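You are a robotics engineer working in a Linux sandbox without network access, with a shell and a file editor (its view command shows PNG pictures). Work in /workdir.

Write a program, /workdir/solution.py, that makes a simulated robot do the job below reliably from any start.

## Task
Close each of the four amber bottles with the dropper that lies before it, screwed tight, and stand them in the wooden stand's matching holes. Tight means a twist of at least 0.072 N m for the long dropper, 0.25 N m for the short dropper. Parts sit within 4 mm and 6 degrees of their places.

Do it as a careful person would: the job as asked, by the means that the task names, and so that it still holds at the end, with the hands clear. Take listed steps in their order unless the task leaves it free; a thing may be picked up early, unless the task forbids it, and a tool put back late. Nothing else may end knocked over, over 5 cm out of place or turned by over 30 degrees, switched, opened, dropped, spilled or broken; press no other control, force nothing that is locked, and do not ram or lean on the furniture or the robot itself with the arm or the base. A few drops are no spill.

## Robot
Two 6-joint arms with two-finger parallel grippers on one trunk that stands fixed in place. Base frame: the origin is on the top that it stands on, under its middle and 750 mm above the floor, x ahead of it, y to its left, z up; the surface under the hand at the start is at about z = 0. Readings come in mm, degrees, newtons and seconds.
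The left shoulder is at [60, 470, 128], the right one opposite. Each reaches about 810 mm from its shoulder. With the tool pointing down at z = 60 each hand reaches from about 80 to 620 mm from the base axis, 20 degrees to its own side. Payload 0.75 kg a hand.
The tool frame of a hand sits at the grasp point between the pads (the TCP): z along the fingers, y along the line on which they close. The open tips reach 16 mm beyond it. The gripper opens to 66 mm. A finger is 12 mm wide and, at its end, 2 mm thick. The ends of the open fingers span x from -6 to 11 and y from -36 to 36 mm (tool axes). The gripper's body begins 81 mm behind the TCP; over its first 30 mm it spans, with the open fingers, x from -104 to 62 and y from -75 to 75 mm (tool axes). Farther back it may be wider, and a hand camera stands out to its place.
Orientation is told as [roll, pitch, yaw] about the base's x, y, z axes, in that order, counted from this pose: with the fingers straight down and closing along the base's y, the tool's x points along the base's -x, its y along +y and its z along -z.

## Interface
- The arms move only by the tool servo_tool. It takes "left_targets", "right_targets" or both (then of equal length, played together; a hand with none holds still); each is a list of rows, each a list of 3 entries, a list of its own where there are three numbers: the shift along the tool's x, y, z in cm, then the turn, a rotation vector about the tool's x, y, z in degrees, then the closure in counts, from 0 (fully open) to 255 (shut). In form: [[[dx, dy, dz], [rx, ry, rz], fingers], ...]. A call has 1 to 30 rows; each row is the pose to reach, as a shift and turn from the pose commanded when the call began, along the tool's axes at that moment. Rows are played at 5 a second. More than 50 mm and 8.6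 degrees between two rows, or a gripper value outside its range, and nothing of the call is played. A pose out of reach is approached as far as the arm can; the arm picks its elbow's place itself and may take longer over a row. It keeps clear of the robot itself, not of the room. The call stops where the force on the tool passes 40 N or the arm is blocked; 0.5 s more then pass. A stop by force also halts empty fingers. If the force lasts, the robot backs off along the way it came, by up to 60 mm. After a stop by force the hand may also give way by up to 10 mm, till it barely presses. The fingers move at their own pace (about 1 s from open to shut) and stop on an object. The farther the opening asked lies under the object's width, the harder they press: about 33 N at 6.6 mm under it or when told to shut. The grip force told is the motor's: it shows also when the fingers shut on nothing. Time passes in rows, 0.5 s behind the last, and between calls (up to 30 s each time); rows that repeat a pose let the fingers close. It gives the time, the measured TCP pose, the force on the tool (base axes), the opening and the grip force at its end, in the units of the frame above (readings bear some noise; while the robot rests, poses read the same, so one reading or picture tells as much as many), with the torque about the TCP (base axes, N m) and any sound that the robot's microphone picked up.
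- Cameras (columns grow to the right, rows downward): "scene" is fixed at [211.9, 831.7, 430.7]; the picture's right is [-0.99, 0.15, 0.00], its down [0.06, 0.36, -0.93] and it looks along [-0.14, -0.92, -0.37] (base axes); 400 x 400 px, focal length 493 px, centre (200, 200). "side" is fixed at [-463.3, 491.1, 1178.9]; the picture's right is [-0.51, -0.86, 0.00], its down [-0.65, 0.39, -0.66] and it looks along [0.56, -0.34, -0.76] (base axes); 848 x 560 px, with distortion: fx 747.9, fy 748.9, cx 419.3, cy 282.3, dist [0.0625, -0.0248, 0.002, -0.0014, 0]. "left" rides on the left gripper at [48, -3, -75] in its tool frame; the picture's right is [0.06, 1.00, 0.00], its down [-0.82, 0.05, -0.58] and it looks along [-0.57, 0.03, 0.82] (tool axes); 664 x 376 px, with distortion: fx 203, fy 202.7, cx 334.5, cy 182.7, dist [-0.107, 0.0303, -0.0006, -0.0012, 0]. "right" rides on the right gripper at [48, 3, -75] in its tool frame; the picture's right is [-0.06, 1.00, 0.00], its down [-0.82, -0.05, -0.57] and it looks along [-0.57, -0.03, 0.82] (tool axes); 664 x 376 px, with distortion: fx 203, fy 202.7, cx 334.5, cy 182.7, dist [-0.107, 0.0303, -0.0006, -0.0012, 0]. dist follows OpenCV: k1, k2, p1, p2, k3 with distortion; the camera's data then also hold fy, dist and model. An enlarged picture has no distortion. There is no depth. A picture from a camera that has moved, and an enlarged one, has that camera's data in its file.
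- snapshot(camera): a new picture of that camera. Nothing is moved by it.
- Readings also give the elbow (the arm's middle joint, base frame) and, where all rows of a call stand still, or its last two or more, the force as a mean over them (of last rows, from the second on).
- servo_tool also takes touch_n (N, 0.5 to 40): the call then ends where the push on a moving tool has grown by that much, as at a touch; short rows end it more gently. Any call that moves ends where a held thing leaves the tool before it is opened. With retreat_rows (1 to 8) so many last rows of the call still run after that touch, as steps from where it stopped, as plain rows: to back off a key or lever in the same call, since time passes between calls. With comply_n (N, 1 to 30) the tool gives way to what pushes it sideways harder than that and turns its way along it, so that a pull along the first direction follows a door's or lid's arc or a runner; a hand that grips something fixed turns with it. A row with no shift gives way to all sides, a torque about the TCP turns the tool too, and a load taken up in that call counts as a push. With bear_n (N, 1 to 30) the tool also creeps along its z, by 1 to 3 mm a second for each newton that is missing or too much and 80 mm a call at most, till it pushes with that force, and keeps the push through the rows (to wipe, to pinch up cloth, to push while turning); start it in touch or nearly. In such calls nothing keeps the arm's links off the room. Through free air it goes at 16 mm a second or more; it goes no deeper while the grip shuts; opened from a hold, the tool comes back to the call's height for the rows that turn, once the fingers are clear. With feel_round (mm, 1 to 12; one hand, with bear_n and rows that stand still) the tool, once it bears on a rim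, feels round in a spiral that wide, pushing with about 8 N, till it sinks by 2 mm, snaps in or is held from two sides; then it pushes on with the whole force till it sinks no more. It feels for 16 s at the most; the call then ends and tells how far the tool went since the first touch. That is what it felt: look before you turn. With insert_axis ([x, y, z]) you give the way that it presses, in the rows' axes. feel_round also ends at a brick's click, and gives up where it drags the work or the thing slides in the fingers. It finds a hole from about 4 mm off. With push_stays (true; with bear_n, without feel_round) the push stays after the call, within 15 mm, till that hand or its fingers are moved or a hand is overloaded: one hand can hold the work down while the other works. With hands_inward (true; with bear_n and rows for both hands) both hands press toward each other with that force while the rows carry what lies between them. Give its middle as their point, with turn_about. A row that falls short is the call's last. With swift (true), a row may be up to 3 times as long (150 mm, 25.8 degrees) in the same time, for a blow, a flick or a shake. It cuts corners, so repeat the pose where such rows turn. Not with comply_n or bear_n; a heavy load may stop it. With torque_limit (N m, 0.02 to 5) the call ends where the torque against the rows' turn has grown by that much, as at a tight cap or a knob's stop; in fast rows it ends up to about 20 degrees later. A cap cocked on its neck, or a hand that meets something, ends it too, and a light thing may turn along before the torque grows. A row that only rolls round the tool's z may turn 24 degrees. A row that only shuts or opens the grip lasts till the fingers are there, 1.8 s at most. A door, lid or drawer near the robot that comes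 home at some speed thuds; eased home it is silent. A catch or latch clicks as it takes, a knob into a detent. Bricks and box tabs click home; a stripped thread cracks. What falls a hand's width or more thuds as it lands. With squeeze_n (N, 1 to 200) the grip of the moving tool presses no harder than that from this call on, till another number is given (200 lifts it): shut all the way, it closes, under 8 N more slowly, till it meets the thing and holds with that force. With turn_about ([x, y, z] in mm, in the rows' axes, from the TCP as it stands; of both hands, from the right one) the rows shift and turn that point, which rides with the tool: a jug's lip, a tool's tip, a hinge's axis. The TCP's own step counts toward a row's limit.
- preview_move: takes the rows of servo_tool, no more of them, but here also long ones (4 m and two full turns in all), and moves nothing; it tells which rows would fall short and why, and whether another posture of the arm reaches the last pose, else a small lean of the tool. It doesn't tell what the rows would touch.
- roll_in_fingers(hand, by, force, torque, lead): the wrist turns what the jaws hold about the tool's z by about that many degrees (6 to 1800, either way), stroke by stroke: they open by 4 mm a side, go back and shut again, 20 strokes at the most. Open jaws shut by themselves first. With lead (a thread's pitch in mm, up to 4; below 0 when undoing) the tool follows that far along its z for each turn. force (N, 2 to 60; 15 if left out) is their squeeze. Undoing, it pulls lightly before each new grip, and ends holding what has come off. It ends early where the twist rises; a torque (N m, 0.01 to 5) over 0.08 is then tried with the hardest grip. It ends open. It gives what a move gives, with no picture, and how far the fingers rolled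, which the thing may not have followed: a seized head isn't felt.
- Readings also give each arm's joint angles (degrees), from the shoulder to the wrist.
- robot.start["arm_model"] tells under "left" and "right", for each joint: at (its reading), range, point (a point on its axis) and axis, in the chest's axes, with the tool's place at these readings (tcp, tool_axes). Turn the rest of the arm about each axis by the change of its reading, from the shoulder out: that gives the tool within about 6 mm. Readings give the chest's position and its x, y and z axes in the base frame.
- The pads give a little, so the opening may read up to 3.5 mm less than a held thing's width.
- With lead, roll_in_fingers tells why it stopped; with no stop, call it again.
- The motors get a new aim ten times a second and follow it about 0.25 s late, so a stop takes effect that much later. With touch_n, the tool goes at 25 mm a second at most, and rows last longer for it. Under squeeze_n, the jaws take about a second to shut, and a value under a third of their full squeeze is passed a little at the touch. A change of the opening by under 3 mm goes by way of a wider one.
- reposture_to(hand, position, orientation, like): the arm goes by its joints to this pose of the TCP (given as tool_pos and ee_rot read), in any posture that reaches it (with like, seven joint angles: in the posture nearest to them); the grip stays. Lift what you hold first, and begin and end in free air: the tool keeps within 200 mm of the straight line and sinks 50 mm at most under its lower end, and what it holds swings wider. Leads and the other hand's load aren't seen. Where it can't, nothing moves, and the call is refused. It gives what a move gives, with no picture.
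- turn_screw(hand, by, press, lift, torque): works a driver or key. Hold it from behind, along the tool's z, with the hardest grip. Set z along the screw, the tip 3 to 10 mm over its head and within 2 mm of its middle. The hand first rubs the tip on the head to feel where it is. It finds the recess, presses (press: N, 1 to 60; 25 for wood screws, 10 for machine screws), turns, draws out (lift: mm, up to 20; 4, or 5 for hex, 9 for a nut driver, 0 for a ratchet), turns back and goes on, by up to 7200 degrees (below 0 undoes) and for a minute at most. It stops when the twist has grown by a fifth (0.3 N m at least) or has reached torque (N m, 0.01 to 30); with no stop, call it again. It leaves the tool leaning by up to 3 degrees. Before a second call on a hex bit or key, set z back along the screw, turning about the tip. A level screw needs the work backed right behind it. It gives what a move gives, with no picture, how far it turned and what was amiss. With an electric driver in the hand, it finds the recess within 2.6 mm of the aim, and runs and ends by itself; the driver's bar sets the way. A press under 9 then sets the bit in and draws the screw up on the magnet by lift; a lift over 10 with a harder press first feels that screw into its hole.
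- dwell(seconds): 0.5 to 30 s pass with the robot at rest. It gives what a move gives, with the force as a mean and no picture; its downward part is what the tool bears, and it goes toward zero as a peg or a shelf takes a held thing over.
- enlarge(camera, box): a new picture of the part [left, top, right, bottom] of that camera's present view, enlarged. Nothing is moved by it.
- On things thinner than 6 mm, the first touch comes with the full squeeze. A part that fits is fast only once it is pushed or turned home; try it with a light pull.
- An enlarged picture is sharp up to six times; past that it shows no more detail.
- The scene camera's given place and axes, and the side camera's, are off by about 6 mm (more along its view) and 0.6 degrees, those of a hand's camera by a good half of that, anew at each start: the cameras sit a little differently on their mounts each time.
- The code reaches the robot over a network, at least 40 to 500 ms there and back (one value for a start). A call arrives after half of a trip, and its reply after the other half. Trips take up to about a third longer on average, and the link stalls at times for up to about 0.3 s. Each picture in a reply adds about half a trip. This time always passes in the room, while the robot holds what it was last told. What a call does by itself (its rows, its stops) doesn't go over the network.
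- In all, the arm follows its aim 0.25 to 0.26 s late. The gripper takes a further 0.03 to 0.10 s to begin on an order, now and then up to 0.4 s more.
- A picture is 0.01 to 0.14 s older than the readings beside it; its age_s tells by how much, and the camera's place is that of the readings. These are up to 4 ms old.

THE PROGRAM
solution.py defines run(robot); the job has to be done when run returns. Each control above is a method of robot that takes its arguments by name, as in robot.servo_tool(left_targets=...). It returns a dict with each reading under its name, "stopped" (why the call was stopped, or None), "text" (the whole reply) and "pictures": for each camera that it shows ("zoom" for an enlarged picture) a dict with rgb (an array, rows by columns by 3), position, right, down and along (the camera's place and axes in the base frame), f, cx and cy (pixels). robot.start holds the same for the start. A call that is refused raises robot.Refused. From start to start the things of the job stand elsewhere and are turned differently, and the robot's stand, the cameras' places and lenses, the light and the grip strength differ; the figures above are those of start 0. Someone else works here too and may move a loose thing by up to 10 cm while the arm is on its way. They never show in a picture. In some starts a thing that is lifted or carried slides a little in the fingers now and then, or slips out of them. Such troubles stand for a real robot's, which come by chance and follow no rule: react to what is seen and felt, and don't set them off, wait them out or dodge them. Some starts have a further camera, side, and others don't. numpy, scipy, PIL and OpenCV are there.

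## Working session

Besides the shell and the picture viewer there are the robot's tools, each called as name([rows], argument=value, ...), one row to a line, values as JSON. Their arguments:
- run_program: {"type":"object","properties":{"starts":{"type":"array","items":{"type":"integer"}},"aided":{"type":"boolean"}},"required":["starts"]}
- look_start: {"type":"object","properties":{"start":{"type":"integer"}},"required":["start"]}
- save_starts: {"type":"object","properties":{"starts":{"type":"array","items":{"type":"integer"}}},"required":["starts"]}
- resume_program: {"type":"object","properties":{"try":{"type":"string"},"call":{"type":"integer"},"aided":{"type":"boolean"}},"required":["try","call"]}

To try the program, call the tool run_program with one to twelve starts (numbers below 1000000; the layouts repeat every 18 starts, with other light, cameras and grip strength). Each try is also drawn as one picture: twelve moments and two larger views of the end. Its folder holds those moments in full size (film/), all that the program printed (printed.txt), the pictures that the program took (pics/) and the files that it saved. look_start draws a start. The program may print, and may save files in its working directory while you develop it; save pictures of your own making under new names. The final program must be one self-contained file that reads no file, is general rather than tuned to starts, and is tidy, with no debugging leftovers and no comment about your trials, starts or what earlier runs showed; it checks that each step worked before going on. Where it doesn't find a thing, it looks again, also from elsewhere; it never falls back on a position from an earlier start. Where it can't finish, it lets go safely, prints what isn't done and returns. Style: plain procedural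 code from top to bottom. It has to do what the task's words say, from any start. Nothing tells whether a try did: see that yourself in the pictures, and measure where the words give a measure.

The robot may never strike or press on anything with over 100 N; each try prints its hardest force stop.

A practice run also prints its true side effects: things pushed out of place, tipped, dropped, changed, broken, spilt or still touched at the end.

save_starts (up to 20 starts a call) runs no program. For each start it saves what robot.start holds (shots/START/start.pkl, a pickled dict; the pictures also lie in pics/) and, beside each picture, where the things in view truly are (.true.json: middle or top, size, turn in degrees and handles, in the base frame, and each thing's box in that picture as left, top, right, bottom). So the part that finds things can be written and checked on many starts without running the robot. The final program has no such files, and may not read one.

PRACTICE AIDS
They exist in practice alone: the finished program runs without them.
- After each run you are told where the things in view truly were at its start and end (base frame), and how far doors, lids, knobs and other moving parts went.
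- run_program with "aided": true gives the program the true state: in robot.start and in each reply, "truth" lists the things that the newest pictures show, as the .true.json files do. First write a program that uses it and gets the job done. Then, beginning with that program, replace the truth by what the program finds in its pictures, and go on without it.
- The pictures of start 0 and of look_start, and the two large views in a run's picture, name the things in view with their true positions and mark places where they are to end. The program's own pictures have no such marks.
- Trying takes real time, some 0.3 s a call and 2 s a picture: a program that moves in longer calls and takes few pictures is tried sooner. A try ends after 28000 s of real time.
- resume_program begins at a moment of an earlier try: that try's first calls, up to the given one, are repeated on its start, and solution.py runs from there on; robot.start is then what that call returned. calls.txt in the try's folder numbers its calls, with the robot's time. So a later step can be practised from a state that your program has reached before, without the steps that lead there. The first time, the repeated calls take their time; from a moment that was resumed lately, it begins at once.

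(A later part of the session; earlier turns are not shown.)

```bash
cd /workdir && wc -l src/*.py && cat src/p1.py
```

```text
  236 src/p1.py
  433 src/p2.py
  237 src/p3.py
  239 src/p4.py
  430 src/p5.py
 1575 total
"""Closes four dropper bottles and stands them in their wooden stand.

Two hands cannot both reach a small bottle on the table, so each one is closed in the air: the
worker hand gives it to the holder hand, fetches the dropper, sets it in and screws it tight.
Poses are 4x4 matrices in the base frame; lengths are in mm and angles in degrees.
"""
from types import SimpleNamespace

import cv2
import numpy as np
from numpy.linalg import inv, norm
from scipy.ndimage import gaussian_filter1d, map_coordinates
from scipy.optimize import least_squares
from scipy.spatial.transform import Rotation

X, Y, Z = np.eye(3)
DOWN = np.diag([-1.0, 1.0, -1.0])

# The arm. Joints: waist, shoulder, elbow, forearm roll, wrist, hand roll.
UPPER_ARM, FOREARM, HAND = 305.9, 300.0, 199.7
LOWEST = np.array([-170, -85, 12, -168, 20, -170])
HIGHEST = np.array([170, 76, 150, 168, 122, 170])
SLACK = np.array([0.1, 0.5, 0.35, 0.11, 0.11, 0.14])  # how far friction keeps a joint behind its aim
OPEN, TIPS = 66.0, 16.0

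world = SimpleNamespace()


class Trouble(Exception):
    """A step did not work."""


# ---------------------------------------------------------------- geometry

def unit(vectors):
    return vectors / (norm(vectors, axis=-1, keepdims=True) + 1e-12)


def turn(vector):
    return cv2.Rodrigues(np.radians(np.array(vector, float)))[0]


def turn_of(axes):
    return Rotation.from_matrix(axes).as_rotvec(degrees=True)


def frame(place, axes=np.eye(3)):
    pose = np.eye(4)
    pose[:3, :3], pose[:3, 3] = axes, place
    return pose


def carry(pose, points):
    return np.asarray(points) @ pose[:3, :3].T + pose[:3, 3]


def raised(pose, height):
    return frame(height * Z) @ pose


def bearing(vector):
    return np.degrees(np.arctan2(vector[1], vector[0]))


def angle_between(a, b):
    return np.degrees(np.arctan2(norm(np.cross(a, b)), a @ b))


def pointing(azimuth, pitch=90, roll=0):
    """Tool axes that point along an azimuth, `pitch` below the horizontal."""
    return turn(azimuth * Z) @ turn((90 + pitch) * Y) @ turn(roll * Z)


def forward(arm, q):
    """The TCP's pose at joint angles q."""
    waist, forearm = turn(q[0] * Z), turn((q[1] + q[2]) * Y)
    wrist = arm.shoulder + waist @ (UPPER_ARM * turn(q[1] * Y)[:, 2] + FOREARM * forearm[:, 2])
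    axes = waist @ forearm @ turn(q[3] * Z) @ turn(q[4] * Y) @ turn(q[5] * Z)
    return frame(wrist + HAND * axes[:, 2], axes)


def joints_for(arm, pose):
    """The joint angles of a pose, with the elbow up and the wrist bent forward."""
    wrist = pose[:3, 3] - HAND * pose[:3, 2] - arm.shoulder
    cosine = (wrist @ wrist - UPPER_ARM ** 2 - FOREARM ** 2) / (2 * UPPER_ARM * FOREARM)
    elbow = np.arccos(np.clip(cosine, -1, 1))
    shoulder = (np.arctan2(norm(wrist[:2]), wrist[2])
                - np.arctan2(FOREARM * np.sin(elbow), UPPER_ARM + FOREARM * np.cos(elbow)))
    rest = (turn(bearing(wrist) * Z) @ turn(np.degrees(shoulder + elbow) * Y)).T @ pose[:3, :3]
    return np.array([bearing(wrist), np.degrees(shoulder), np.degrees(elbow), bearing(rest[:, 2]),
                     angle_between(rest[:, 2], Z), bearing([-rest[2, 0], rest[2, 1]])])


def within_reach(arm, pose, margin=0):
    q = joints_for(arm, pose) - arm.offset
    return bool(np.all((q > LOWEST + margin) & (q < HIGHEST - margin)))


# ---------------------------------------------------------------- moving

def note(reply):
    """Keeps the readings of a reply."""
    for arm in world.arms:
        axes = Rotation.from_euler('xyz', reply[arm.name + '_ee_rot'], degrees=True).as_matrix()
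        arm.read = joints_for(arm, frame(reply[arm.name + '_tool_pos'], axes @ DOWN))
        arm.width = reply[arm.name + '_gripper_width']
    return reply


def as_rows(arm, steps):
    """The robot's form of a list of (shift, turn) steps."""
    return {arm.name + '_targets': [[(np.array(shift) / 10).tolist(), np.array(swivel, float).tolist(), arm.grip]
                                    for shift, swivel in steps]}


def servo(arm, steps, **options):
    """Plays steps of (shift, turn) from the pose commanded last. Checks that nothing held was lost."""
    reply = note(world.robot.servo_tool(**as_rows(arm, steps), **options))
    if reply['stopped']:
        arm.side = np.zeros(6)
    for hand in world.arms:
        if hand.load and hand.width < 5:
            lost, hand.load = hand.load, None
            lost.pose, lost.missing = tool(hand) @ hand.hold, other(hand).load is not lost
            if lost.missing and lost.kind != 'cap' and lost.dropper and not lost.tight:
                lost.dropper.missing, lost.dropper = True, None
            raise Trouble(f'the {hand.name} hand lost the {lost.name}')
    return reply


def other(arm):
    return world.arms[arm is world.arms[0]]


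def tool(arm):
    """Where the TCP truly is: the readings, corrected by the calibration."""
    return forward(arm, arm.read + arm.offset)


def steps_between(a, b, stride):
    shift, swivel = norm(b[:3, 3] - a[:3, 3]), norm(turn_of(a[:3, :3].T @ b[:3, :3]))
    return int(max(shift / stride, swivel / 7.5)) + 1


def play(arm, path):
    """Leads the arm through a list of joint angles, aiming each joint ahead by its slack."""
    while path:
        q, side = arm.read, arm.side
        aim = q + SLACK * side
        back, rows = inv(forward(arm, aim)), []
        while path and len(rows) < 22:
            goal, path = path[0] - arm.offset, path[1:]
            side = np.clip(side + (goal - q) / 0.04, -1, 1)
            q, last, aim = goal, aim, goal + SLACK * side
            count = steps_between(forward(arm, last), forward(arm, aim), 45)
            for between in np.linspace(last, aim, count + 1)[1:]:
                step = back @ forward(arm, between)
                rows.append((step[:3, 3], turn_of(step[:3, :3])))
        arm.side = side
        if servo(arm, rows + rows[-1:] * (0 if path else 2))['stopped']:
            raise Trouble(f'the {arm.name} arm was stopped')


def glide(arm, pose, stride=30):
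    """Moves the TCP along a straight line, `stride` mm a row. Tells how far short of the pose it ends."""
    start = tool(arm)
    shift, swivel = pose[:3, 3] - start[:3, 3], turn_of(pose[:3, :3] @ start[:3, :3].T)
    parts = np.linspace(0, 1, steps_between(start, pose, stride) + 1)[1:]
    poses = [frame(start[:3, 3] + part * shift, turn(part * swivel) @ start[:3, :3]) for part in parts]
    play(arm, [joints_for(arm, between) for between in poses])
    return norm(tool(arm)[:3, 3] - pose[:3, 3])


def joint_path(arm, start, end):
    count = 1
    while True:
        path = list(np.linspace(start, end, count + 1))
        poses = [forward(arm, q) for q in path]
        if all(steps_between(a, b, 36) == 1 for a, b in zip(poses, poses[1:])):
            return path[1:]
        count += 1 + count // 8


def swing(arm, *poses):
    """Moves through free air joint by joint, by way of the given poses."""
    stops = [arm.read + arm.offset] + [joints_for(arm, pose) for pose in poses]
    play(arm, [q for a, b in zip(stops, stops[1:]) for q in joint_path(arm, a, b)])
    if norm(tool(arm)[:3, 3] - poses[-1][:3, 3]) > 20:
        raise Trouble(f'the {arm.name} arm was held up on its way')


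def allowed(arm, *poses):
    """Whether the robot would let the hand pass through the poses, or hold it off its own body."""
    stops = [arm.read] + [joints_for(arm, pose) - arm.offset for pose in poses]
    steps = [inv(forward(arm, arm.read)) @ forward(arm, q)
             for a, b in zip(stops, stops[1:]) for q in np.linspace(a, b, 6)[1:]]
    reply = world.robot.preview_move(**as_rows(arm, [(step[:3, 3], turn_of(step[:3, :3])) for step in steps]))
    dbg('preview', reply['text'][:200], when='fall short' in reply['text'])
    return 'fall short' not in reply['text']


def settle(arm, pose, tolerance=1.0):
    """Works off what friction has left of a move in free air."""
    for _ in range(3):
        error = inv(tool(arm)) @ pose
        if norm(error[:3, 3]) < tolerance and norm(turn_of(error[:3, :3])) < 0.6 * tolerance:
            return
        glide(arm, pose)


def touch_down(arm, pose, level, lowest=-np.inf):
    """Lowers the hand from a pose in short steps till its load bears on something, then eases off.

    `level` tells how high the load is, and `lowest` where that is low enough. Gives the last level.
    """
    levels = [level()]
    while len(levels) < 3 or (levels[-2] - levels[-1] > 2.5 and levels[-1] > lowest and len(levels) < 11):
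        if len(levels) > 2:
            pose = tool(arm)
        glide(arm, raised(pose, tool(arm)[2, 3] - pose[2, 3] - 6), stride=4)
        levels.append(level())
    dbg(' touch', np.array(levels))
    glide(arm, raised(tool(arm), max(10 - levels[-3] + levels[-1], 0)), stride=4)
    return levels[-1]


def roll(arm, angle, pace=23, press=0, **options):
    """Rolls the hand to an angle of its last joint, `pace` degrees a row, pressed `press` mm ahead."""
    parts = np.linspace(0, angle - arm.read[5], int(abs(angle - arm.read[5]) / pace) + 2)
    return servo(arm, [(press * Z, part * Z) for part in parts], **options)


def fingers(arm, opening, squeeze=200):
    """Sets the fingers' opening; 0 shuts them on what is between them."""
    arm.grip = max(int(round(255 * (1 - opening / OPEN))), 0)
    servo(arm, np.zeros((2, 2, 3)), squeeze_n=squeeze)
```

```bash
cd /workdir && cat src/p2.py
```

```text
# ---------------------------------------------------------------- shapes

def bottle_outline(radius, height, heel, shoulder_height, shoulder_width):
    """Radius over height of a dropper bottle, from its foot to its lip."""
    arc = np.radians(np.linspace(0, 90, 5))
    foot = np.c_[radius - heel + heel * np.sin(arc), heel - heel * np.cos(arc)]
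    shoulder = np.c_[radius - shoulder_width + shoulder_width * np.cos(arc),
                     height - 18.3 - shoulder_height + shoulder_height * np.sin(arc)]
    neck = np.array([[9.7, -16.3], [9.7, -14.3], [8.7, -13.3], [8.7, -2.5], [7.9, 0], [0, 0]])
    return np.vstack([[0, 0], foot, shoulder, neck + [0, height]])


# A shape's z is its axis. A bottle starts at its foot, a dropper's cap at the collar's open end.
SHAPES = {
    'large': bottle_outline(21, 111, 4.5, 11, 11),
    'slim': bottle_outline(12.4, 58, 2.5, 4.5, 4),
    'squat': bottle_outline(14, 56.5, 2.5, 6, 5.5),
    'cap': np.array([[0, 0], [9.7, 0], [10.3, 0.7], [10.3, 15.7], [9.7, 16.7], [7.7, 16.9], [7.5, 18.5],
                     [5.05, 19.3], [5.05, 25.5], [5.9, 32], [5.9, 35.5], [5.2, 38], [3, 39.3], [0, 39.6]]),
}
COLLAR = 16.6
RESTING, SCREWED = 9.5, 13  # how far the collar reaches down over the lip
STEM_RADIUS, SHORT_STEM, LONG_STEM = 3.1, 36, 89.5
# The stand, from the middle of its underside: its half sizes and height, and its holes along x.
STAND = np.array([107, 32, 24])
HOLES = [('large', 75.5, 22.05), ('slim', 23.2, 13.3), ('squat', -27, 15.15), ('squat', -77, 15.15)]
HOLE_FLOOR = 6


def height_of(kind):
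    return SHAPES[kind][-1, 1]


def radius_of(kind):
    return SHAPES[kind][:, 0].max()


def contour(kind, eye):
    """Points and normals of a shape's outer contour as seen from `eye`, all in the shape's frame."""
    r, z = SHAPES[kind].T
    length = np.hypot(np.diff(r), np.diff(z))
    out, up = np.diff(z) / length, -np.diff(r) / length
    away, rows = norm(eye[:2]) + 1e-6, []
    for i in range(len(length)):
        cosine = (out[i] * r[i] - up[i] * (eye[2] - z[i])) / (out[i] * away + 1e-9)
        if abs(cosine) < 1:
            count = int(length[i]) + 1
            for part in (np.arange(count) + 0.5) / count:
                rows += [[r[i] + part * (r[i + 1] - r[i]), z[i] + part * (z[i + 1] - z[i]),
                          sign * np.arccos(cosine), out[i], up[i]] for sign in (-1, 1)]
        if i and out[i - 1] * up[i] > up[i - 1] * out[i]:
            for angle in np.linspace(-np.pi, np.pi, int(6.3 * r[i]) + 4, endpoint=False):
                a, b = (out[k] * (away * np.cos(angle) - r[i]) + up[k] * (eye[2] - z[i]) for k in (i - 1, i))
                if a * b < 0:
                    part = a / (a - b)
                    rows.append([r[i], z[i], angle, out[i - 1] + part * (out[i] - out[i - 1]),
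                                 up[i - 1] + part * (up[i] - up[i - 1])])
    radius, height, angle, outward, upward = np.array(rows).T
    angle = angle + np.arctan2(eye[1], eye[0])
    points = np.c_[radius * np.cos(angle), radius * np.sin(angle), height]
    normals = unit(np.c_[outward * np.cos(angle), outward * np.sin(angle), upward])
    rays = ((points + 0.3 * normals)[:, None]
            + unit(points - eye)[:, None] * np.linspace(-z[-1], z[-1], 161)[:, None])
    free = np.all(norm(rays[..., :2], axis=2) >= np.interp(rays[..., 2], z, r, 0, 0), axis=1)
    return points[free], normals[free]


# ---------------------------------------------------------------- pictures

WIDE = [70, 0, 594, 296]
FINGERTIPS = [215, 85, 455, 220]
# How a thing shows from afar: the height of its patch's middle, and the patch's least and greatest area.
PATCHES = {'cap': (8, 300, 1050), 'small': (25, 420, 1750), 'large': (55, 1750, 6500)}


def camera_frame(picture):
    axes = np.array([picture['right'], picture['down'], picture['along']]).T
    return frame(picture['position'], Rotation.from_matrix(axes).as_matrix())


def look(arm, box):
    """An enlarged picture from a hand's camera, with its brightness and its amber tint."""
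    picture = world.robot.enlarge(camera=arm.name, box=[float(edge) for edge in box])['pictures']['zoom']
    arm.read = joints_for(arm, camera_frame(picture) @ inv(arm.told_mount))
    rgb = cv2.GaussianBlur(picture['rgb'].astype(np.float32), (0, 0), 0.7)
    total = rgb.sum(axis=2) + 30
    return SimpleNamespace(arm=arm, read=arm.read, pose=tool(arm) @ arm.mount, f=picture['f'],
                           centre=np.array([picture['cx'], picture['cy']]) - 0.5, bright=rgb.mean(axis=2),
                           amber=(rgb[..., 0] - rgb[..., 2]) / total, red=(rgb[..., 0] - rgb[..., 1]) / total)


def look_at(arm, points, margin):
    """A picture enlarged so that it just holds the points and `margin` mm round them."""
    local = carry(inv(tool(arm) @ arm.mount), points)
    local = np.vstack([local + margin * way for way in (X, -X, Y, -Y)])
    local[:, 2] = np.maximum(local[:, 2], 0.4 * norm(local[:, :2], axis=1))
    spots = cv2.projectPoints(local, np.zeros(3), np.zeros(3), arm.lens, arm.distortion)[0][:, 0]
    half = np.maximum(np.ptp(spots, axis=0) / 2, 32)
    middle = np.clip((spots.min(axis=0) + spots.max(axis=0)) / 2, 0, arm.size)
    return look(arm, np.r_[np.maximum(middle - half, 0), np.minimum(middle + half, arm.size)])


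def pixels(view, points):
    local = carry(inv(view.pose), points)
    return local[..., :2] / np.maximum(local[..., 2:], 1) * view.f + view.centre


def on_level(view, spot, height):
    """The point at a given height that a pixel shows."""
    ray = view.pose[:3, :3] @ np.r_[(spot - view.centre) / view.f, 1]
    return view.pose[:3, 3] + ray * (height - view.pose[2, 3]) / min(ray[2], -1e-6)


def sample(image, spots):
    return map_coordinates(image, [spots[..., 1], spots[..., 0]], order=1, mode='nearest')


def in_picture(view, spots, border=3):
    return np.all((spots > border) & (spots < np.array(view.bright.shape[::-1]) - 1 - border), axis=-1)


def cover(view, kind):
    """How much each pixel looks like a cap or like a bottle: about 1 on it and 0 beside it."""
    tint = view.amber - view.arm.table_amber
    if kind == 'cap':
        return np.clip(1.25 - view.bright / (0.6 * view.arm.table_bright), 0, 1) * np.clip(2.5 - tint / 0.06, 0, 1)
    return np.clip(tint / 0.13, 0, 1) * np.clip(view.bright / (0.15 * view.arm.table_bright) - 1, 0, 1)


def wooden(view):
    """Which pixels are redder than amber glass."""
    tint = view.amber - view.arm.table_amber
    return (tint > 0.08) & (view.red - view.arm.table_red > 0.44 * tint)


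def find_edges(image, spots, normals, reach):
    """How far along each normal the image falls most clearly, and by how much."""
    steps = np.arange(-reach - 4, reach + 4.1, 0.5)
    values = sample(image, spots[:, None] + normals[:, None] * steps[:, None])
    fall, steps = values[:, :-14] - values[:, 14:], steps[7:-7]
    slope = np.maximum(-np.gradient(values, axis=1)[:, 7:-7], 0)
    merit = fall * np.sqrt(gaussian_filter1d(slope, 1.5, axis=1)) * np.exp(-0.2 * (steps / reach) ** 2)
    best = merit.argmax(axis=1)
    weights = slope ** 2 * (np.abs(steps - steps[best][:, None]) <= 2) + 1e-12
    return (weights * steps).sum(axis=1) / weights.sum(axis=1), fall[np.arange(len(best)), best]


def robust_fit(misses, spread, start, scale):
    """The parameters that make `misses` small, ignoring outliers; `spread` is their prior about 0."""
    x = np.array(start, float)
    for width in (4, 4, 2, 2, 2):
        miss = misses(x) / scale
        slopes = np.array([misses(x + step) / scale - miss for step in 0.01 * np.eye(len(x))]).T / 0.01
        weighted = slopes.T / (1 + (miss / width) ** 2) / 9
        x -= np.linalg.solve(weighted @ slopes + np.diag(spread ** -2.0), weighted @ miss + x / spread ** 2)
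    return x


def silhouette(view, kind, pose, scale):
    angles = np.linspace(0, 2 * np.pi, 24, endpoint=False)
    rings = [pixels(view, carry(pose, np.c_[r * np.cos(angles), r * np.sin(angles), np.full(24, z)]))
             for r, z in SHAPES[kind]]
    mask = np.zeros(np.round(np.array(view.bright.shape) * scale).astype(int), np.float32)
    for a, b in zip(rings, rings[1:]):
        corners = np.clip(np.vstack([a, b]) * scale * 8, -1e5, 1e5).astype(np.int32)
        cv2.fillConvexPoly(mask, cv2.convexHull(corners), 1.0, shift=3)
    return mask


def slide_onto(view, kind, pose, span):
    """The shift, up to `span` mm, that lays a shape best over its likeness in the picture; its score."""
    depth = carry(inv(view.pose) @ pose, height_of(kind) / 2 * Z)[2]
    pad = int(span * view.f / max(depth, 30) / 4) + 1
    image = cv2.resize(cover(view, kind), None, fx=0.25, fy=0.25, interpolation=cv2.INTER_AREA) - 0.5
    mask = silhouette(view, kind, pose, 0.25)
    scores = cv2.matchTemplate(np.pad(image.astype(np.float32), pad),
                               2 * mask - cv2.dilate(mask, np.ones((7, 7))), cv2.TM_CCORR)
    _, score, _, spot = cv2.minMaxLoc(scores)
    return view.pose[:3, :2] @ (np.array(spot) - pad) * 4 * depth / view.f, score


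def fit_shape(view, kind, guess, spread, pivot=None, span=0, foot=False):
    """Lays a shape's contour on the picture. Gives its pose and the share of the contour that fits.

    `spread` tells how far the guess may be off: along the shape's x, y and z at the height
    `pivot` on its axis, and in its tilt about x and y. With `foot` only a bottle's foot is
    fitted, seen from above against wood: there the glass mirrors the light.
    """
    pivot = (height_of(kind) / 2 if pivot is None else pivot) * Z
    spread, image = np.r_[spread, 0.4], np.log(view.bright + 8) - 3 * view.red if foot else cover(view, kind)
    if kind == 'cap':
        gloss = 2 * int(2 * view.f / norm(guess[:3, 3] - view.pose[:3, 3])) + 1
        image = cv2.morphologyEx(-np.log(view.bright + 0.1 * view.arm.table_bright), cv2.MORPH_CLOSE,
                                 cv2.getStructuringElement(cv2.MORPH_ELLIPSE, (gloss, gloss)))

    def placed(x):
        return guess @ frame(pivot + x[:3], turn([x[3], x[4], 0])) @ frame(-pivot)

    x = np.zeros(6)
    if span:
        x[:3] = guess[:3, :3].T @ slide_onto(view, kind, guess, span)[0]
    for reach in (24, 16, 10, 6, 4, 3):
        pose = placed(x)
        points, normals = contour(kind, (inv(pose) @ view.pose)[:3, 3])
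        if foot:
            points, normals = points[points[:, 2] < 20], normals[points[:, 2] < 20]
        spots = pixels(view, carry(pose, points - x[5] * normals))
        ways = unit((normals @ pose[:3, :3].T @ view.pose[:3, :3])[:, :2])
        offsets, falls = find_edges(image, spots, ways, reach)
        edges = spots + ways * offsets[:, None]
        seen = (falls > 0.3) & in_picture(view, edges)

        def misses(x):
            return ((pixels(view, carry(placed(x), points - x[5] * normals)) - edges) * ways).sum(axis=1)[seen]

        x = robust_fit(misses, spread, x, max(0.7, reach / 6))
    distance = norm(placed(x)[:3, 3] - view.pose[:3, 3])
    return placed(x), np.sum(np.abs(misses(x)) < max(1.5, 0.45 * view.f / distance)) / len(points)


def slide_of(view, kind, pose):
    """How far a shape between the fingers has slid down its axis, by the rows of the picture that it fills."""
    slides, rows = np.arange(-4, 34, 0.5), np.arange(len(view.bright))
    section = np.vstack([SHAPES[kind] @ [side * X, Z] for side in (-1, 1)])
    across, down = pixels(view, carry(pose, section - slides[:, None, None] * Z)).T
    middle = np.c_[np.polyval(np.polyfit(down.ravel(), across.ravel(), 1), rows), rows]
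    filled = np.cumsum(sample(cv2.blur(cover(view, kind), (25, 1)), middle) - 0.4)
    scores = np.interp(down.max(axis=0), rows, filled) - np.interp(down.min(axis=0), rows, filled)
    return slides[np.argmax(scores - np.abs(slides) * view.f / 3000)]


def stem_contrast(view, cap, start, end):
    """How clearly a glass stem shows along a lying cap's axis between two distances from its collar."""
    along, across = np.meshgrid(np.arange(start, end, 0.5), np.arange(-12, 12, 0.2), indexing='ij')
    best = 0
    for swerve in np.radians(np.arange(-3, 3.1, 0.5)):
        spots = pixels(view, carry(cap, np.stack([0 * along, across + swerve * along, -along], axis=-1)))
        strip = np.log(sample(view.bright, spots) + 5)
        detail = np.median(gaussian_filter1d(strip, 1) - gaussian_filter1d(strip, 8), axis=0)
        best = max(best, np.std(detail[np.abs(across[0]) < STEM_RADIUS + 1.5]))
    return best


def fit_stem(view, ends, swerve, reach):
    """Shifts two points on a held stem sideways onto the light bar that it makes in the picture.

    The first may move by `reach` mm, the second by `swerve` more. Gives them and the bar's clearness.
    """
    across = unit(np.cross(ends[1] - ends[0], ends[0] - view.pose[:3, 3]))
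    parts, offsets = np.linspace(0, 1, 50), np.arange(-30, 30.1, 0.1)
    line = np.linspace(*ends, 50)[:, None] + offsets[:, None] * across

    def shade(aside):
        return np.log(sample(view.bright, pixels(view, line + aside * across)) + 0.05 * view.arm.table_bright)

    steps = [np.tanh(3 * (shade(side * (STEM_RADIUS - 0.4)) - shade(side * (STEM_RADIUS + 0.4)))) for side in (-1, 1)]
    left, right = (np.maximum(step, -0.7 * step) for step in steps)
    bar = (left + right - 0.5 * np.abs(left - right)) / 2
    shifts = np.array([[first, first + more] for first in np.arange(-reach, reach + 0.1, 0.2)
                       for more in np.arange(-swerve, swerve + 0.1, 0.2)])
    columns = np.round((shifts @ [1 - parts, parts] + 30) / 0.1).astype(int)
    scores = bar[np.arange(50), columns].mean(axis=1)
    weights = np.maximum(scores - 0.9 * scores.max(), 0) + 1e-12
    return ends + (weights @ shifts / weights.sum())[:, None] * across, scores.max()


def place_stand(view, around):
    """The stand's rough pose in a picture, by its lit top with the dark holes in it."""
    grid = np.mgrid[-260:260:2, -260:260:2].transpose(2, 1, 0) + around[:2]
    spots = pixels(view, np.dstack([grid, np.full(grid.shape[:2], STAND[2])]))
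    wood, bright = (sample(wooden(view) * 1.0, spots) > 0.5) & in_picture(view, spots), sample(view.bright, spots)
    if wood.sum() < 700:
        return None
    top = (wood & (bright > 0.65 * np.percentile(bright[wood], 75))).astype(np.float32)
    best = (0, None)
    for azimuth in range(0, 360, 4):
        x, y = (np.mgrid[-124:125:2, -124:125:2].transpose(2, 1, 0) @ turn(azimuth * Z)[:2, :2]).transpose(2, 0, 1)
        beyond = np.maximum(np.abs(x) - STAND[0], np.abs(y) - STAND[1])
        template = np.where(beyond < 0, 1, np.where(beyond < 12, -0.5, 0))
        for _, place, radius in HOLES:
            template[np.hypot(x - place, y) < radius] = -1
        _, score, _, (i, k) = cv2.minMaxLoc(cv2.matchTemplate(top, template.astype(np.float32), cv2.TM_CCORR))
        if score > best[0]:
            best = score, frame(np.r_[grid[k + 62, i + 62], 0], turn(azimuth * Z))
    return best[1]


def fit_stand(view, guess):
    """Lays the stand's contour and hole rims on the picture. Gives its pose and the length that fits."""
    corners = np.array([[x, y, z] for x in (-1, 1) for y in (-1, 1) for z in (0, 1)]) * STAND
    hull = corners[cv2.convexHull(pixels(view, carry(guess, corners)).astype(np.float32), returnPoints=False)[:, 0]]
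    sides = [np.linspace(a, b, int(norm(b - a) / 2))[1:-1] for a, b in zip(hull, np.roll(hull, -1, axis=0))]
    rims = [np.c_[place + radius * np.cos(angles), radius * np.sin(angles), np.full(len(angles), STAND[2] - 1.5)]
            for _, place, radius in HOLES for angles in [np.arange(0, 2 * np.pi, 1 / radius)]]
    points = np.vstack(sides + rims)
    ahead = points + 0.01 * np.vstack([np.gradient(line, axis=0) for line in sides + rims])
    inside = np.vstack([np.tile(STAND[2] / 2 * Z, (len(line), 1)) for line in sides]
                       + [np.tile(line.mean(axis=0), (len(line), 1)) for line in rims])
    is_rim = np.arange(len(points)) >= sum(len(line) for line in sides)
    tint = np.clip((view.red - view.arm.table_red) / 0.14, 0, 1)

    def placed(x):
        return frame(x[:3]) @ guess @ frame(np.zeros(3), turn(x[3] * Z))

    x = np.zeros(4)
    for reach in (24, 16, 10, 6, 4, 3):
        spots = pixels(view, carry(placed(x), points))
        ways = unit(pixels(view, carry(placed(x), ahead)) - spots) @ [[0, 1], [-1, 0]]
        ways *= np.sign((ways * (spots - pixels(view, carry(placed(x), inside)))).sum(axis=1))[:, None]
        offsets, falls = np.where(is_rim, find_edges(-np.log(view.bright + 8), spots, ways, reach),
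                                  find_edges(tint, spots, ways, reach))
        edges = spots + ways * offsets[:, None]
        seen = (falls > 0.3) & in_picture(view, edges)

        def misses(x):
            return ((pixels(view, carry(placed(x), points)) - edges) * ways).sum(axis=1)[seen]

        x = robust_fit(misses, np.array([8, 8, 2.5, 4]), x, max(0.7, reach / 6))
    return placed(x), np.sum(np.abs(misses(x)) < 2)


def blobs(view):
    """Amber and black patches on the table that could be bottles or caps."""
    found = []
    for kind in ('squat', 'cap'):
        count, labels = cv2.connectedComponents((cover(view, kind) > 0.5).astype(np.uint8))
        for label in range(1, count):
            rows, columns = np.nonzero(labels == label)
            spots = np.c_[columns, rows]
            local = carry(inv(view.pose), on_level(view, spots.mean(axis=0), 20))
            area = len(rows) * local[2] ** 3 / norm(local) / view.f ** 2
            family = 'cap' if kind == 'cap' else 'large' if area > 1750 else 'small'
            level, least, most = PATCHES[family]
            place = on_level(view, spots.mean(axis=0), level)
            if (len(rows) > 20 and least < area < most and norm(local) < 700 and in_picture(view, spots, 0).all()
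                    and -30 < place[0] < 540 and -280 < place[1] < 640
                    and (kind == 'cap' or np.mean(wooden(view)[rows, columns]) < 0.5)):
                found.append(SimpleNamespace(family=family, view=view, spot=spots.mean(axis=0), place=place))
    return found


# ---------------------------------------------------------------- calibration

def finger_edges(width):
    """Points on the fingertips' contour in the tool frame, and the contour's direction at each."""
    points, ways = [], []
    for side in (-1, 1):
        y = side * width / 2
        for a, b in (([4.65, y, TIPS], [-4.65, y, TIPS]), ([-4.65, y, TIPS], [-8.1, y, TIPS - 20]),
                     ([7.1, y + side * 11.3, TIPS - 14], [4.65, y + side * 3.8, TIPS])):
            points += list(np.linspace(a, b, 14)[1:-1])
            ways += [side * np.subtract(b, a)] * 12
    return np.array(points), np.array(ways)


def locate_camera(arm, views):
    """Finds where the camera sits on the hand from pictures of the open fingertips."""
    points, ways = finger_edges(arm.width)

    def mount(x):
        return frame(x[:3] + TIPS * Z, turn(x[3:])) @ frame(-TIPS * Z)

    x = np.zeros(6)
    for view in views:
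        view.pose = arm.told_mount
    for reach in (30, 20, 12, 8, 5, 3):
        found = []
        for view in views:
            spots = pixels(view, carry(inv(mount(x)), points))
            normals = unit(pixels(view, carry(inv(mount(x)), points + 0.01 * ways)) - spots) @ [[0, 1], [-1, 0]]
            offsets, falls = find_edges(-np.log(view.bright + 8), spots, normals, reach)
            seen = (falls > 0.15) & in_picture(view, spots)
            found.append((view, spots + normals * offsets[:, None], normals, seen))

        def misses(x):
            return np.concatenate([((pixels(view, carry(inv(mount(x)), points)) - edges) * normals).sum(axis=1)[seen]
                                   for view, edges, normals, seen in found])

        x = robust_fit(misses, np.array([6, 6, 6, 0.4, 0.4, 0.4]), x, max(0.5, reach / 8))
    dbg('fingers', x, np.sum(np.abs(misses(x)) < 1.5) / len(points) / len(views))
    if np.sum(np.abs(misses(x)) < 1.5) < 0.4 * len(points) * len(views):
        raise Trouble(f'the {arm.name} camera does not show its fingertips clearly')
    arm.mount = arm.rough_mount = mount(x) @ arm.told_mount


def match(found, marks):
    """Adds each patch to the mark that it shows, allowing for a common shift, or makes it a new mark."""
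    def pairs(shift):
        near = sorted((norm((blob.place + shift - mark.place)[:2]), i, k) for i, blob in enumerate(found)
                      for k, mark in enumerate(marks) if blob.family == mark.family)
        chosen = {}
        for gap, i, k in near:
            if gap < 32 and i not in chosen and all(k != other for other, _ in chosen.values()):
                chosen[i] = k, gap
        return chosen

    shifts = [np.zeros(3)] + [mark.place - blob.place for blob in found for mark in marks
                              if blob.family == mark.family and norm((mark.place - blob.place)[:2]) < 90]
    best = pairs(max(shifts, key=lambda shift: sum(1 - gap / 50 for _, gap in pairs(shift).values())
                     - norm(shift[:2]) / 100))
    for i, blob in enumerate(found):
        if i in best:
            marks[best[i][0]].blobs.append(blob)
        else:
            marks.append(SimpleNamespace(family=blob.family, place=blob.place, blobs=[blob]))


def adjust(marks):
    """Fits the joints' offsets, the cameras' mounts and the marks' places to all sightings."""
    spread = np.tile([1.5, 1.2, 1.2, 3, 2, 4, 0.6, 0.6, 0.6, 0.4, 0.4, 0.4], 2)
    views = list({id(blob.view): blob.view for mark in marks for blob in mark.blobs}.values())
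    levels = np.array([PATCHES[mark.family][0] for mark in marks])

    def errors(x):
        for arm, part in zip(world.arms, x[:24].reshape(2, 12)):
            arm.fitted, arm.offset = part, part[:6]
            arm.mount = frame(part[6:9] + TIPS * Z, turn(part[9:])) @ frame(-TIPS * Z) @ arm.rough_mount
        for view in views:
            view.pose = forward(view.arm, view.read + view.arm.offset) @ view.arm.mount
        misses = []
        for mark, place in zip(marks, x[24:].reshape(-1, 3)):
            mark.place = place
            for blob in mark.blobs:
                distance = norm(place - blob.view.pose[:3, 3])
                miss = (pixels(blob.view, place) - blob.spot) * distance / blob.view.f
                miss /= (1 + distance / 400) * (4 if mark.family == 'large' else 1)
                misses.append(miss / (1 + miss @ miss / 6) ** 0.35)
        return np.r_[np.ravel(misses), x[:24] / spread, (x[26::3] - levels) / 1.5]

    start = np.r_[world.arms[0].fitted, world.arms[1].fitted, np.ravel([mark.place for mark in marks])]
    errors(least_squares(errors, start, max_nfev=8).x)
```

```bash
cd /workdir && cat src/p3.py
```

```text
# ---------------------------------------------------------------- finding the things

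# Poses of the left hand (x, y, z, azimuth, pitch, roll); the right hand's are their mirror images.
PARK = (250, 400, 260, -20, 90, 0)
WAIT = (255, 310, 220, -92, 0, 0)
VIEWPOINTS = [(190, 380, 290, 20, 90, 0), (190, 150, 230, -120, 30, 180), (260, 280, 280, 70, 90, 0),
              (190, 50, 280, 0, 75, 0), (170, 160, 230, -20, 60, 0), (290, 30, 250, -175, 90, 0),
              (160, 260, 250, 20, 90, 180), (250, 220, 220, -120, 45, 0)]


def own_pose(arm, x, y, z, azimuth, pitch, roll):
    return frame([x, y * arm.sign, z], pointing(azimuth * arm.sign, pitch, roll * arm.sign))


def park(arm):
    travel(arm, own_pose(arm, *PARK))


def stand_by(arm):
    """Takes an arm out of the other's way."""
    if not arm.load:
        park(arm)
    elif from_side(arm):
        glide(arm, own_pose(arm, *WAIT))


def get_ready(robot):
    start = robot.start
    world.robot, world.things, world.stand, world.far_edge = robot, [], None, 400
    world.arms = [SimpleNamespace(name=name, sign=sign, offset=np.zeros(6), fitted=np.zeros(12),
                                  side=np.zeros(6), grip=0, load=None) for name, sign in (('left', 1), ('right', -1))]
    for arm in world.arms:
        arm.shoulder = np.add(start['chest position'], start['arm_model'][arm.name]['point'][1])
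    note(start)
    for arm in world.arms:
        picture = start['pictures'][arm.name]
        arm.mount = arm.rough_mount = arm.told_mount = inv(tool(arm)) @ camera_frame(picture)
        arm.lens = np.array([[picture['f'], 0, picture['cx']],
                             [0, picture.get('fy', picture['f']), picture['cy']], [0, 0, 1]])
        arm.distortion = np.array(picture.get('dist', np.zeros(5)), float)
        arm.size = np.array(picture['rgb'].shape[1::-1])


def learn_table(arm, views):
    """Notes how the bare table looks to this camera."""
    def usual(name):
        values = []
        for view in views:
            rows, columns = np.mgrid[:view.bright.shape[0] // 2:8, :view.bright.shape[1]:8].reshape(2, -1)
            places = np.array([on_level(view, spot, 0) for spot in np.c_[columns, rows]])
            bare = (np.abs(places[:, 0] - 240) < 130) & (np.abs(places[:, 1] - 120) < 300)
            values.append(getattr(view, name)[rows[bare], columns[bare]])
        return np.median(np.concatenate(values))

    arm.table_bright, arm.table_amber, arm.table_red = usual('bright'), usual('amber'), usual('red')


def survey():
    """Looks over the table from many sides; calibrates both arms on the bottles and caps seen."""
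    marks = []
    for arm in world.arms:
        views, tips = [], []
        for i, viewpoint in enumerate(VIEWPOINTS):
            swing(arm, own_pose(arm, *viewpoint))
            views.append(look(arm, WIDE))
            if i in (2, 5, 6):
                tips.append(look(arm, FINGERTIPS))
        swing(arm, own_pose(arm, *PARK))
        locate_camera(arm, tips)
        learn_table(arm, views)
        arm.views = views
    waiting = [view for arm in world.arms for view in arm.views]
    for view in waiting:
        view.count = len(blobs(view))
    for view in sorted(waiting, key=lambda view: (-view.arm.sign, -view.count)):
        view.pose = forward(view.arm, view.read + view.arm.offset) @ view.arm.mount
        match(blobs(view), marks)
        if any(len(mark.blobs) > 1 for mark in marks):
            adjust([mark for mark in marks if len(mark.blobs) > 1])
    return marks


def standing(place):
    return frame([place[0], place[1], 0])


def lying(place, azimuth, stem=SHORT_STEM):
    """The pose of a cap with its middle at a place and its stem along an azimuth; its x points up."""
    dip = 5 if stem == LONG_STEM else 0
    axes = turn(azimuth * Z) @ turn((dip - 90) * Y)
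    return frame([place[0], place[1], radius_of('cap') + dip / 4], axes) @ frame(-15 * Z)


def middle_of(thing):
    return carry(thing.pose, (15 if thing.kind == 'cap' else height_of(thing.kind) / 2) * Z)


def top_of(bottle):
    """How tall a bottle is, with its dropper if that is on it."""
    return height_of(bottle.kind) + (height_of('cap') - RESTING if bottle.dropper else 0)


def cap_on(bottle, pose):
    """The pose of the cap on a bottle that has the given pose."""
    return pose @ frame((height_of(bottle.kind) - (SCREWED if bottle.tight else RESTING)) * Z)


def nearer_arm(place):
    return min(world.arms, key=lambda arm: norm(place - arm.shoulder))


def go_see(arm, place):
    """Takes a hand to where its camera has a place on the table in clear view."""
    for pitch in (70, 80, 90, 100, 110, 60, 50, 40):
        axes = pointing(bearing(place - arm.shoulder), pitch)
        pose = frame(place - axes[:, 2] * (210 - place[2]) / -axes[2, 2], axes)
        if within_reach(arm, pose, 5) and norm((carry(pose, -HAND * Z) - arm.shoulder)[:2]) > 170:
            break
    travel(arm, pose)


def find_lying(view, place):
    """The pose of the cap that lies near a place, whichever way it points, and how well it fits."""
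    scored = [(slide_onto(view, 'cap', lying(place, azimuth), 20)[1], azimuth) for azimuth in range(0, 360, 15)]
    azimuth = max(scored)[1]
    return max((fit_shape(view, 'cap', lying(place, way), [2, 10, 10, 10, 2], span=20)
                for way in (azimuth, azimuth + 180)), key=lambda fit: fit[1])


def inspect(arm, family, place):
    """Looks closely at what may be a bottle or a dropper. None if it is neither."""
    go_see(arm, place)
    if family == 'cap':
        pose, share = find_lying(look_at(arm, [place], 42), place)
        thing = SimpleNamespace(kind='cap', pose=pose, on_table=True, missing=False, blocked=[], stem=0)
        if share > 0.55:
            view = look_at(arm, carry(pose, [[0, 0, 0], [0, 0, -LONG_STEM]]), 15)
            thing.longish = stem_contrast(view, pose, SHORT_STEM + 8, LONG_STEM - 10)
            dbg('stem', 1000 * thing.longish, 1000 * stem_contrast(view, pose, 5, 25))
    else:
        kinds = ('large',) if family == 'large' else ('slim', 'squat')
        view = look_at(arm, carry(standing(place), [[0, 0, 0], [0, 0, height_of(kinds[0])]]), 38)
        fits = [fit_shape(view, kind, standing(place), [10, 10, 1.5, 0.3, 0.3], span=25) for kind in kinds]
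        (pose, share), kind = max(zip(fits, kinds), key=lambda pair: pair[0][1])
        thing = SimpleNamespace(kind=kind, pose=pose, on_table=True, missing=False, blocked=[], dropper=None,
                                tight=False, placed=False, slimmish=fits[0][1] - fits[-1][1])
        dbg('slimmish', thing.slimmish)
    dbg('inspect', arm.name, family, place, middle_of(thing), share, check(thing))
    return thing if share > (0.55 if family == 'cap' else 0.45) else None


def find_things():
    """Finds the bottles and droppers and pairs them in the order in which they stand in their row."""
    found = {'large': [], 'small': [], 'cap': []}
    wanted = {'large': 1, 'small': 3, 'cap': 4}
    for _ in range(3):
        marks = survey()
        while True:
            due = [mark for family in wanted for mark in sorted(
                (mark for mark in marks if mark.family == family and all(
                    norm((mark.place - middle_of(thing))[:2]) > 30 for thing in found[family])),
                key=lambda mark: -len(mark.blobs))[:wanted[family] - len(found[family])]]
            if not due:
                break
            mark = max(due, key=lambda mark: mark.place[1])
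            marks = [rest for rest in marks if rest is not mark]
            arm = nearer_arm(mark.place)
            park(other(arm))
            thing = inspect(arm, mark.family, mark.place)
            if thing and all(norm(middle_of(thing) - middle_of(known)) > 15 for known in found[mark.family]):
                found[mark.family].append(thing)
                world.things.append(thing)
        for arm in world.arms:
            park(arm)
        if all(len(found[family]) == wanted[family] for family in wanted):
            break
    else:
        raise Trouble('not all bottles and droppers were found')
    world.far_edge = max([380] + [middle_of(thing)[0] + 45 for thing in world.things])
    slim = max(found['small'], key=lambda thing: thing.slimmish)
    long = max(found['cap'], key=lambda thing: thing.longish)
    for thing in found['small']:
        thing.kind = 'slim' if thing is slim else 'squat'
    for thing in found['cap']:
        thing.stem = LONG_STEM if thing is long else SHORT_STEM
    for thing in world.things:
        thing.name = f'{thing.kind} bottle' if thing.kind != 'cap' else 'long dropper' if thing is long else 'short dropper'
    bottles = found['large'] + sorted(found['small'], key=lambda thing: (thing is not slim, -thing.pose[1, 3]))
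    droppers = sorted(found['cap'], key=lambda thing: (thing is not long, -thing.pose[1, 3]))
    return list(zip(bottles, droppers))


def find_again(thing):
    """Searches the table for a thing that is no longer where it was, beginning where it was last."""
    family = 'small' if thing.kind in ('slim', 'squat') else thing.kind
    free = [arm for arm in world.arms if not arm.load]
    known = [middle_of(rest) for rest in world.things if rest is not thing and rest.on_table
             and (rest.kind == 'cap') == (thing.kind == 'cap')]
    last = np.r_[np.clip(middle_of(thing)[:2], [100, -200], [380, 480]), 10]
    places = sorted((np.array([x, y, 10]) for x in (140, 320) for y in (-150, 50, 230, 410)),
                    key=lambda place: norm(place - last))
    for place in [last] + places:
        arm = min(free, key=lambda arm: norm(place - arm.shoulder))
        stand_by(other(arm))
        go_see(arm, place)
        for blob in sorted(blobs(look(arm, WIDE)), key=lambda blob: norm(blob.place - last)):
            if blob.family == family and all(norm((blob.place - rest)[:2]) > 25 for rest in known):
                seen = inspect(arm, family, blob.place)
                if seen and all(norm(middle_of(seen) - rest) > 15 for rest in known):
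                    thing.pose, thing.on_table, thing.missing = seen.pose, True, False
                    return
    raise Trouble(f'the {thing.name} is nowhere to be seen')


def move_stand(pose):
    """Notes the stand's pose; the bottles in it go along."""
    for thing in world.things:
        if thing.kind != 'cap' and thing.placed:
            thing.pose = pose @ inv(world.stand) @ thing.pose
    world.stand = pose


def find_stand(arm):
    """Finds the wooden stand on the arm's own side of the table."""
    for x, y, z in ((330, 300, 280), (280, 180, 280), (330, 420, 280), (220, 300, 280)):
        travel(arm, own_pose(arm, x, y, z, 0, 90, 0))
        view = look(arm, WIDE)
        pose = place_stand(view, tool(arm)[:3, 3])
        if pose is not None:
            pose, length = fit_stand(look_at(arm, carry(pose, [-STAND, STAND]), 15), pose)
            dbg('stand', pose[:3, 3], bearing(pose[:3, 0]), length)
            if length > 300:
                move_stand(pose)
                return
    raise Trouble('the stand was not found')
```

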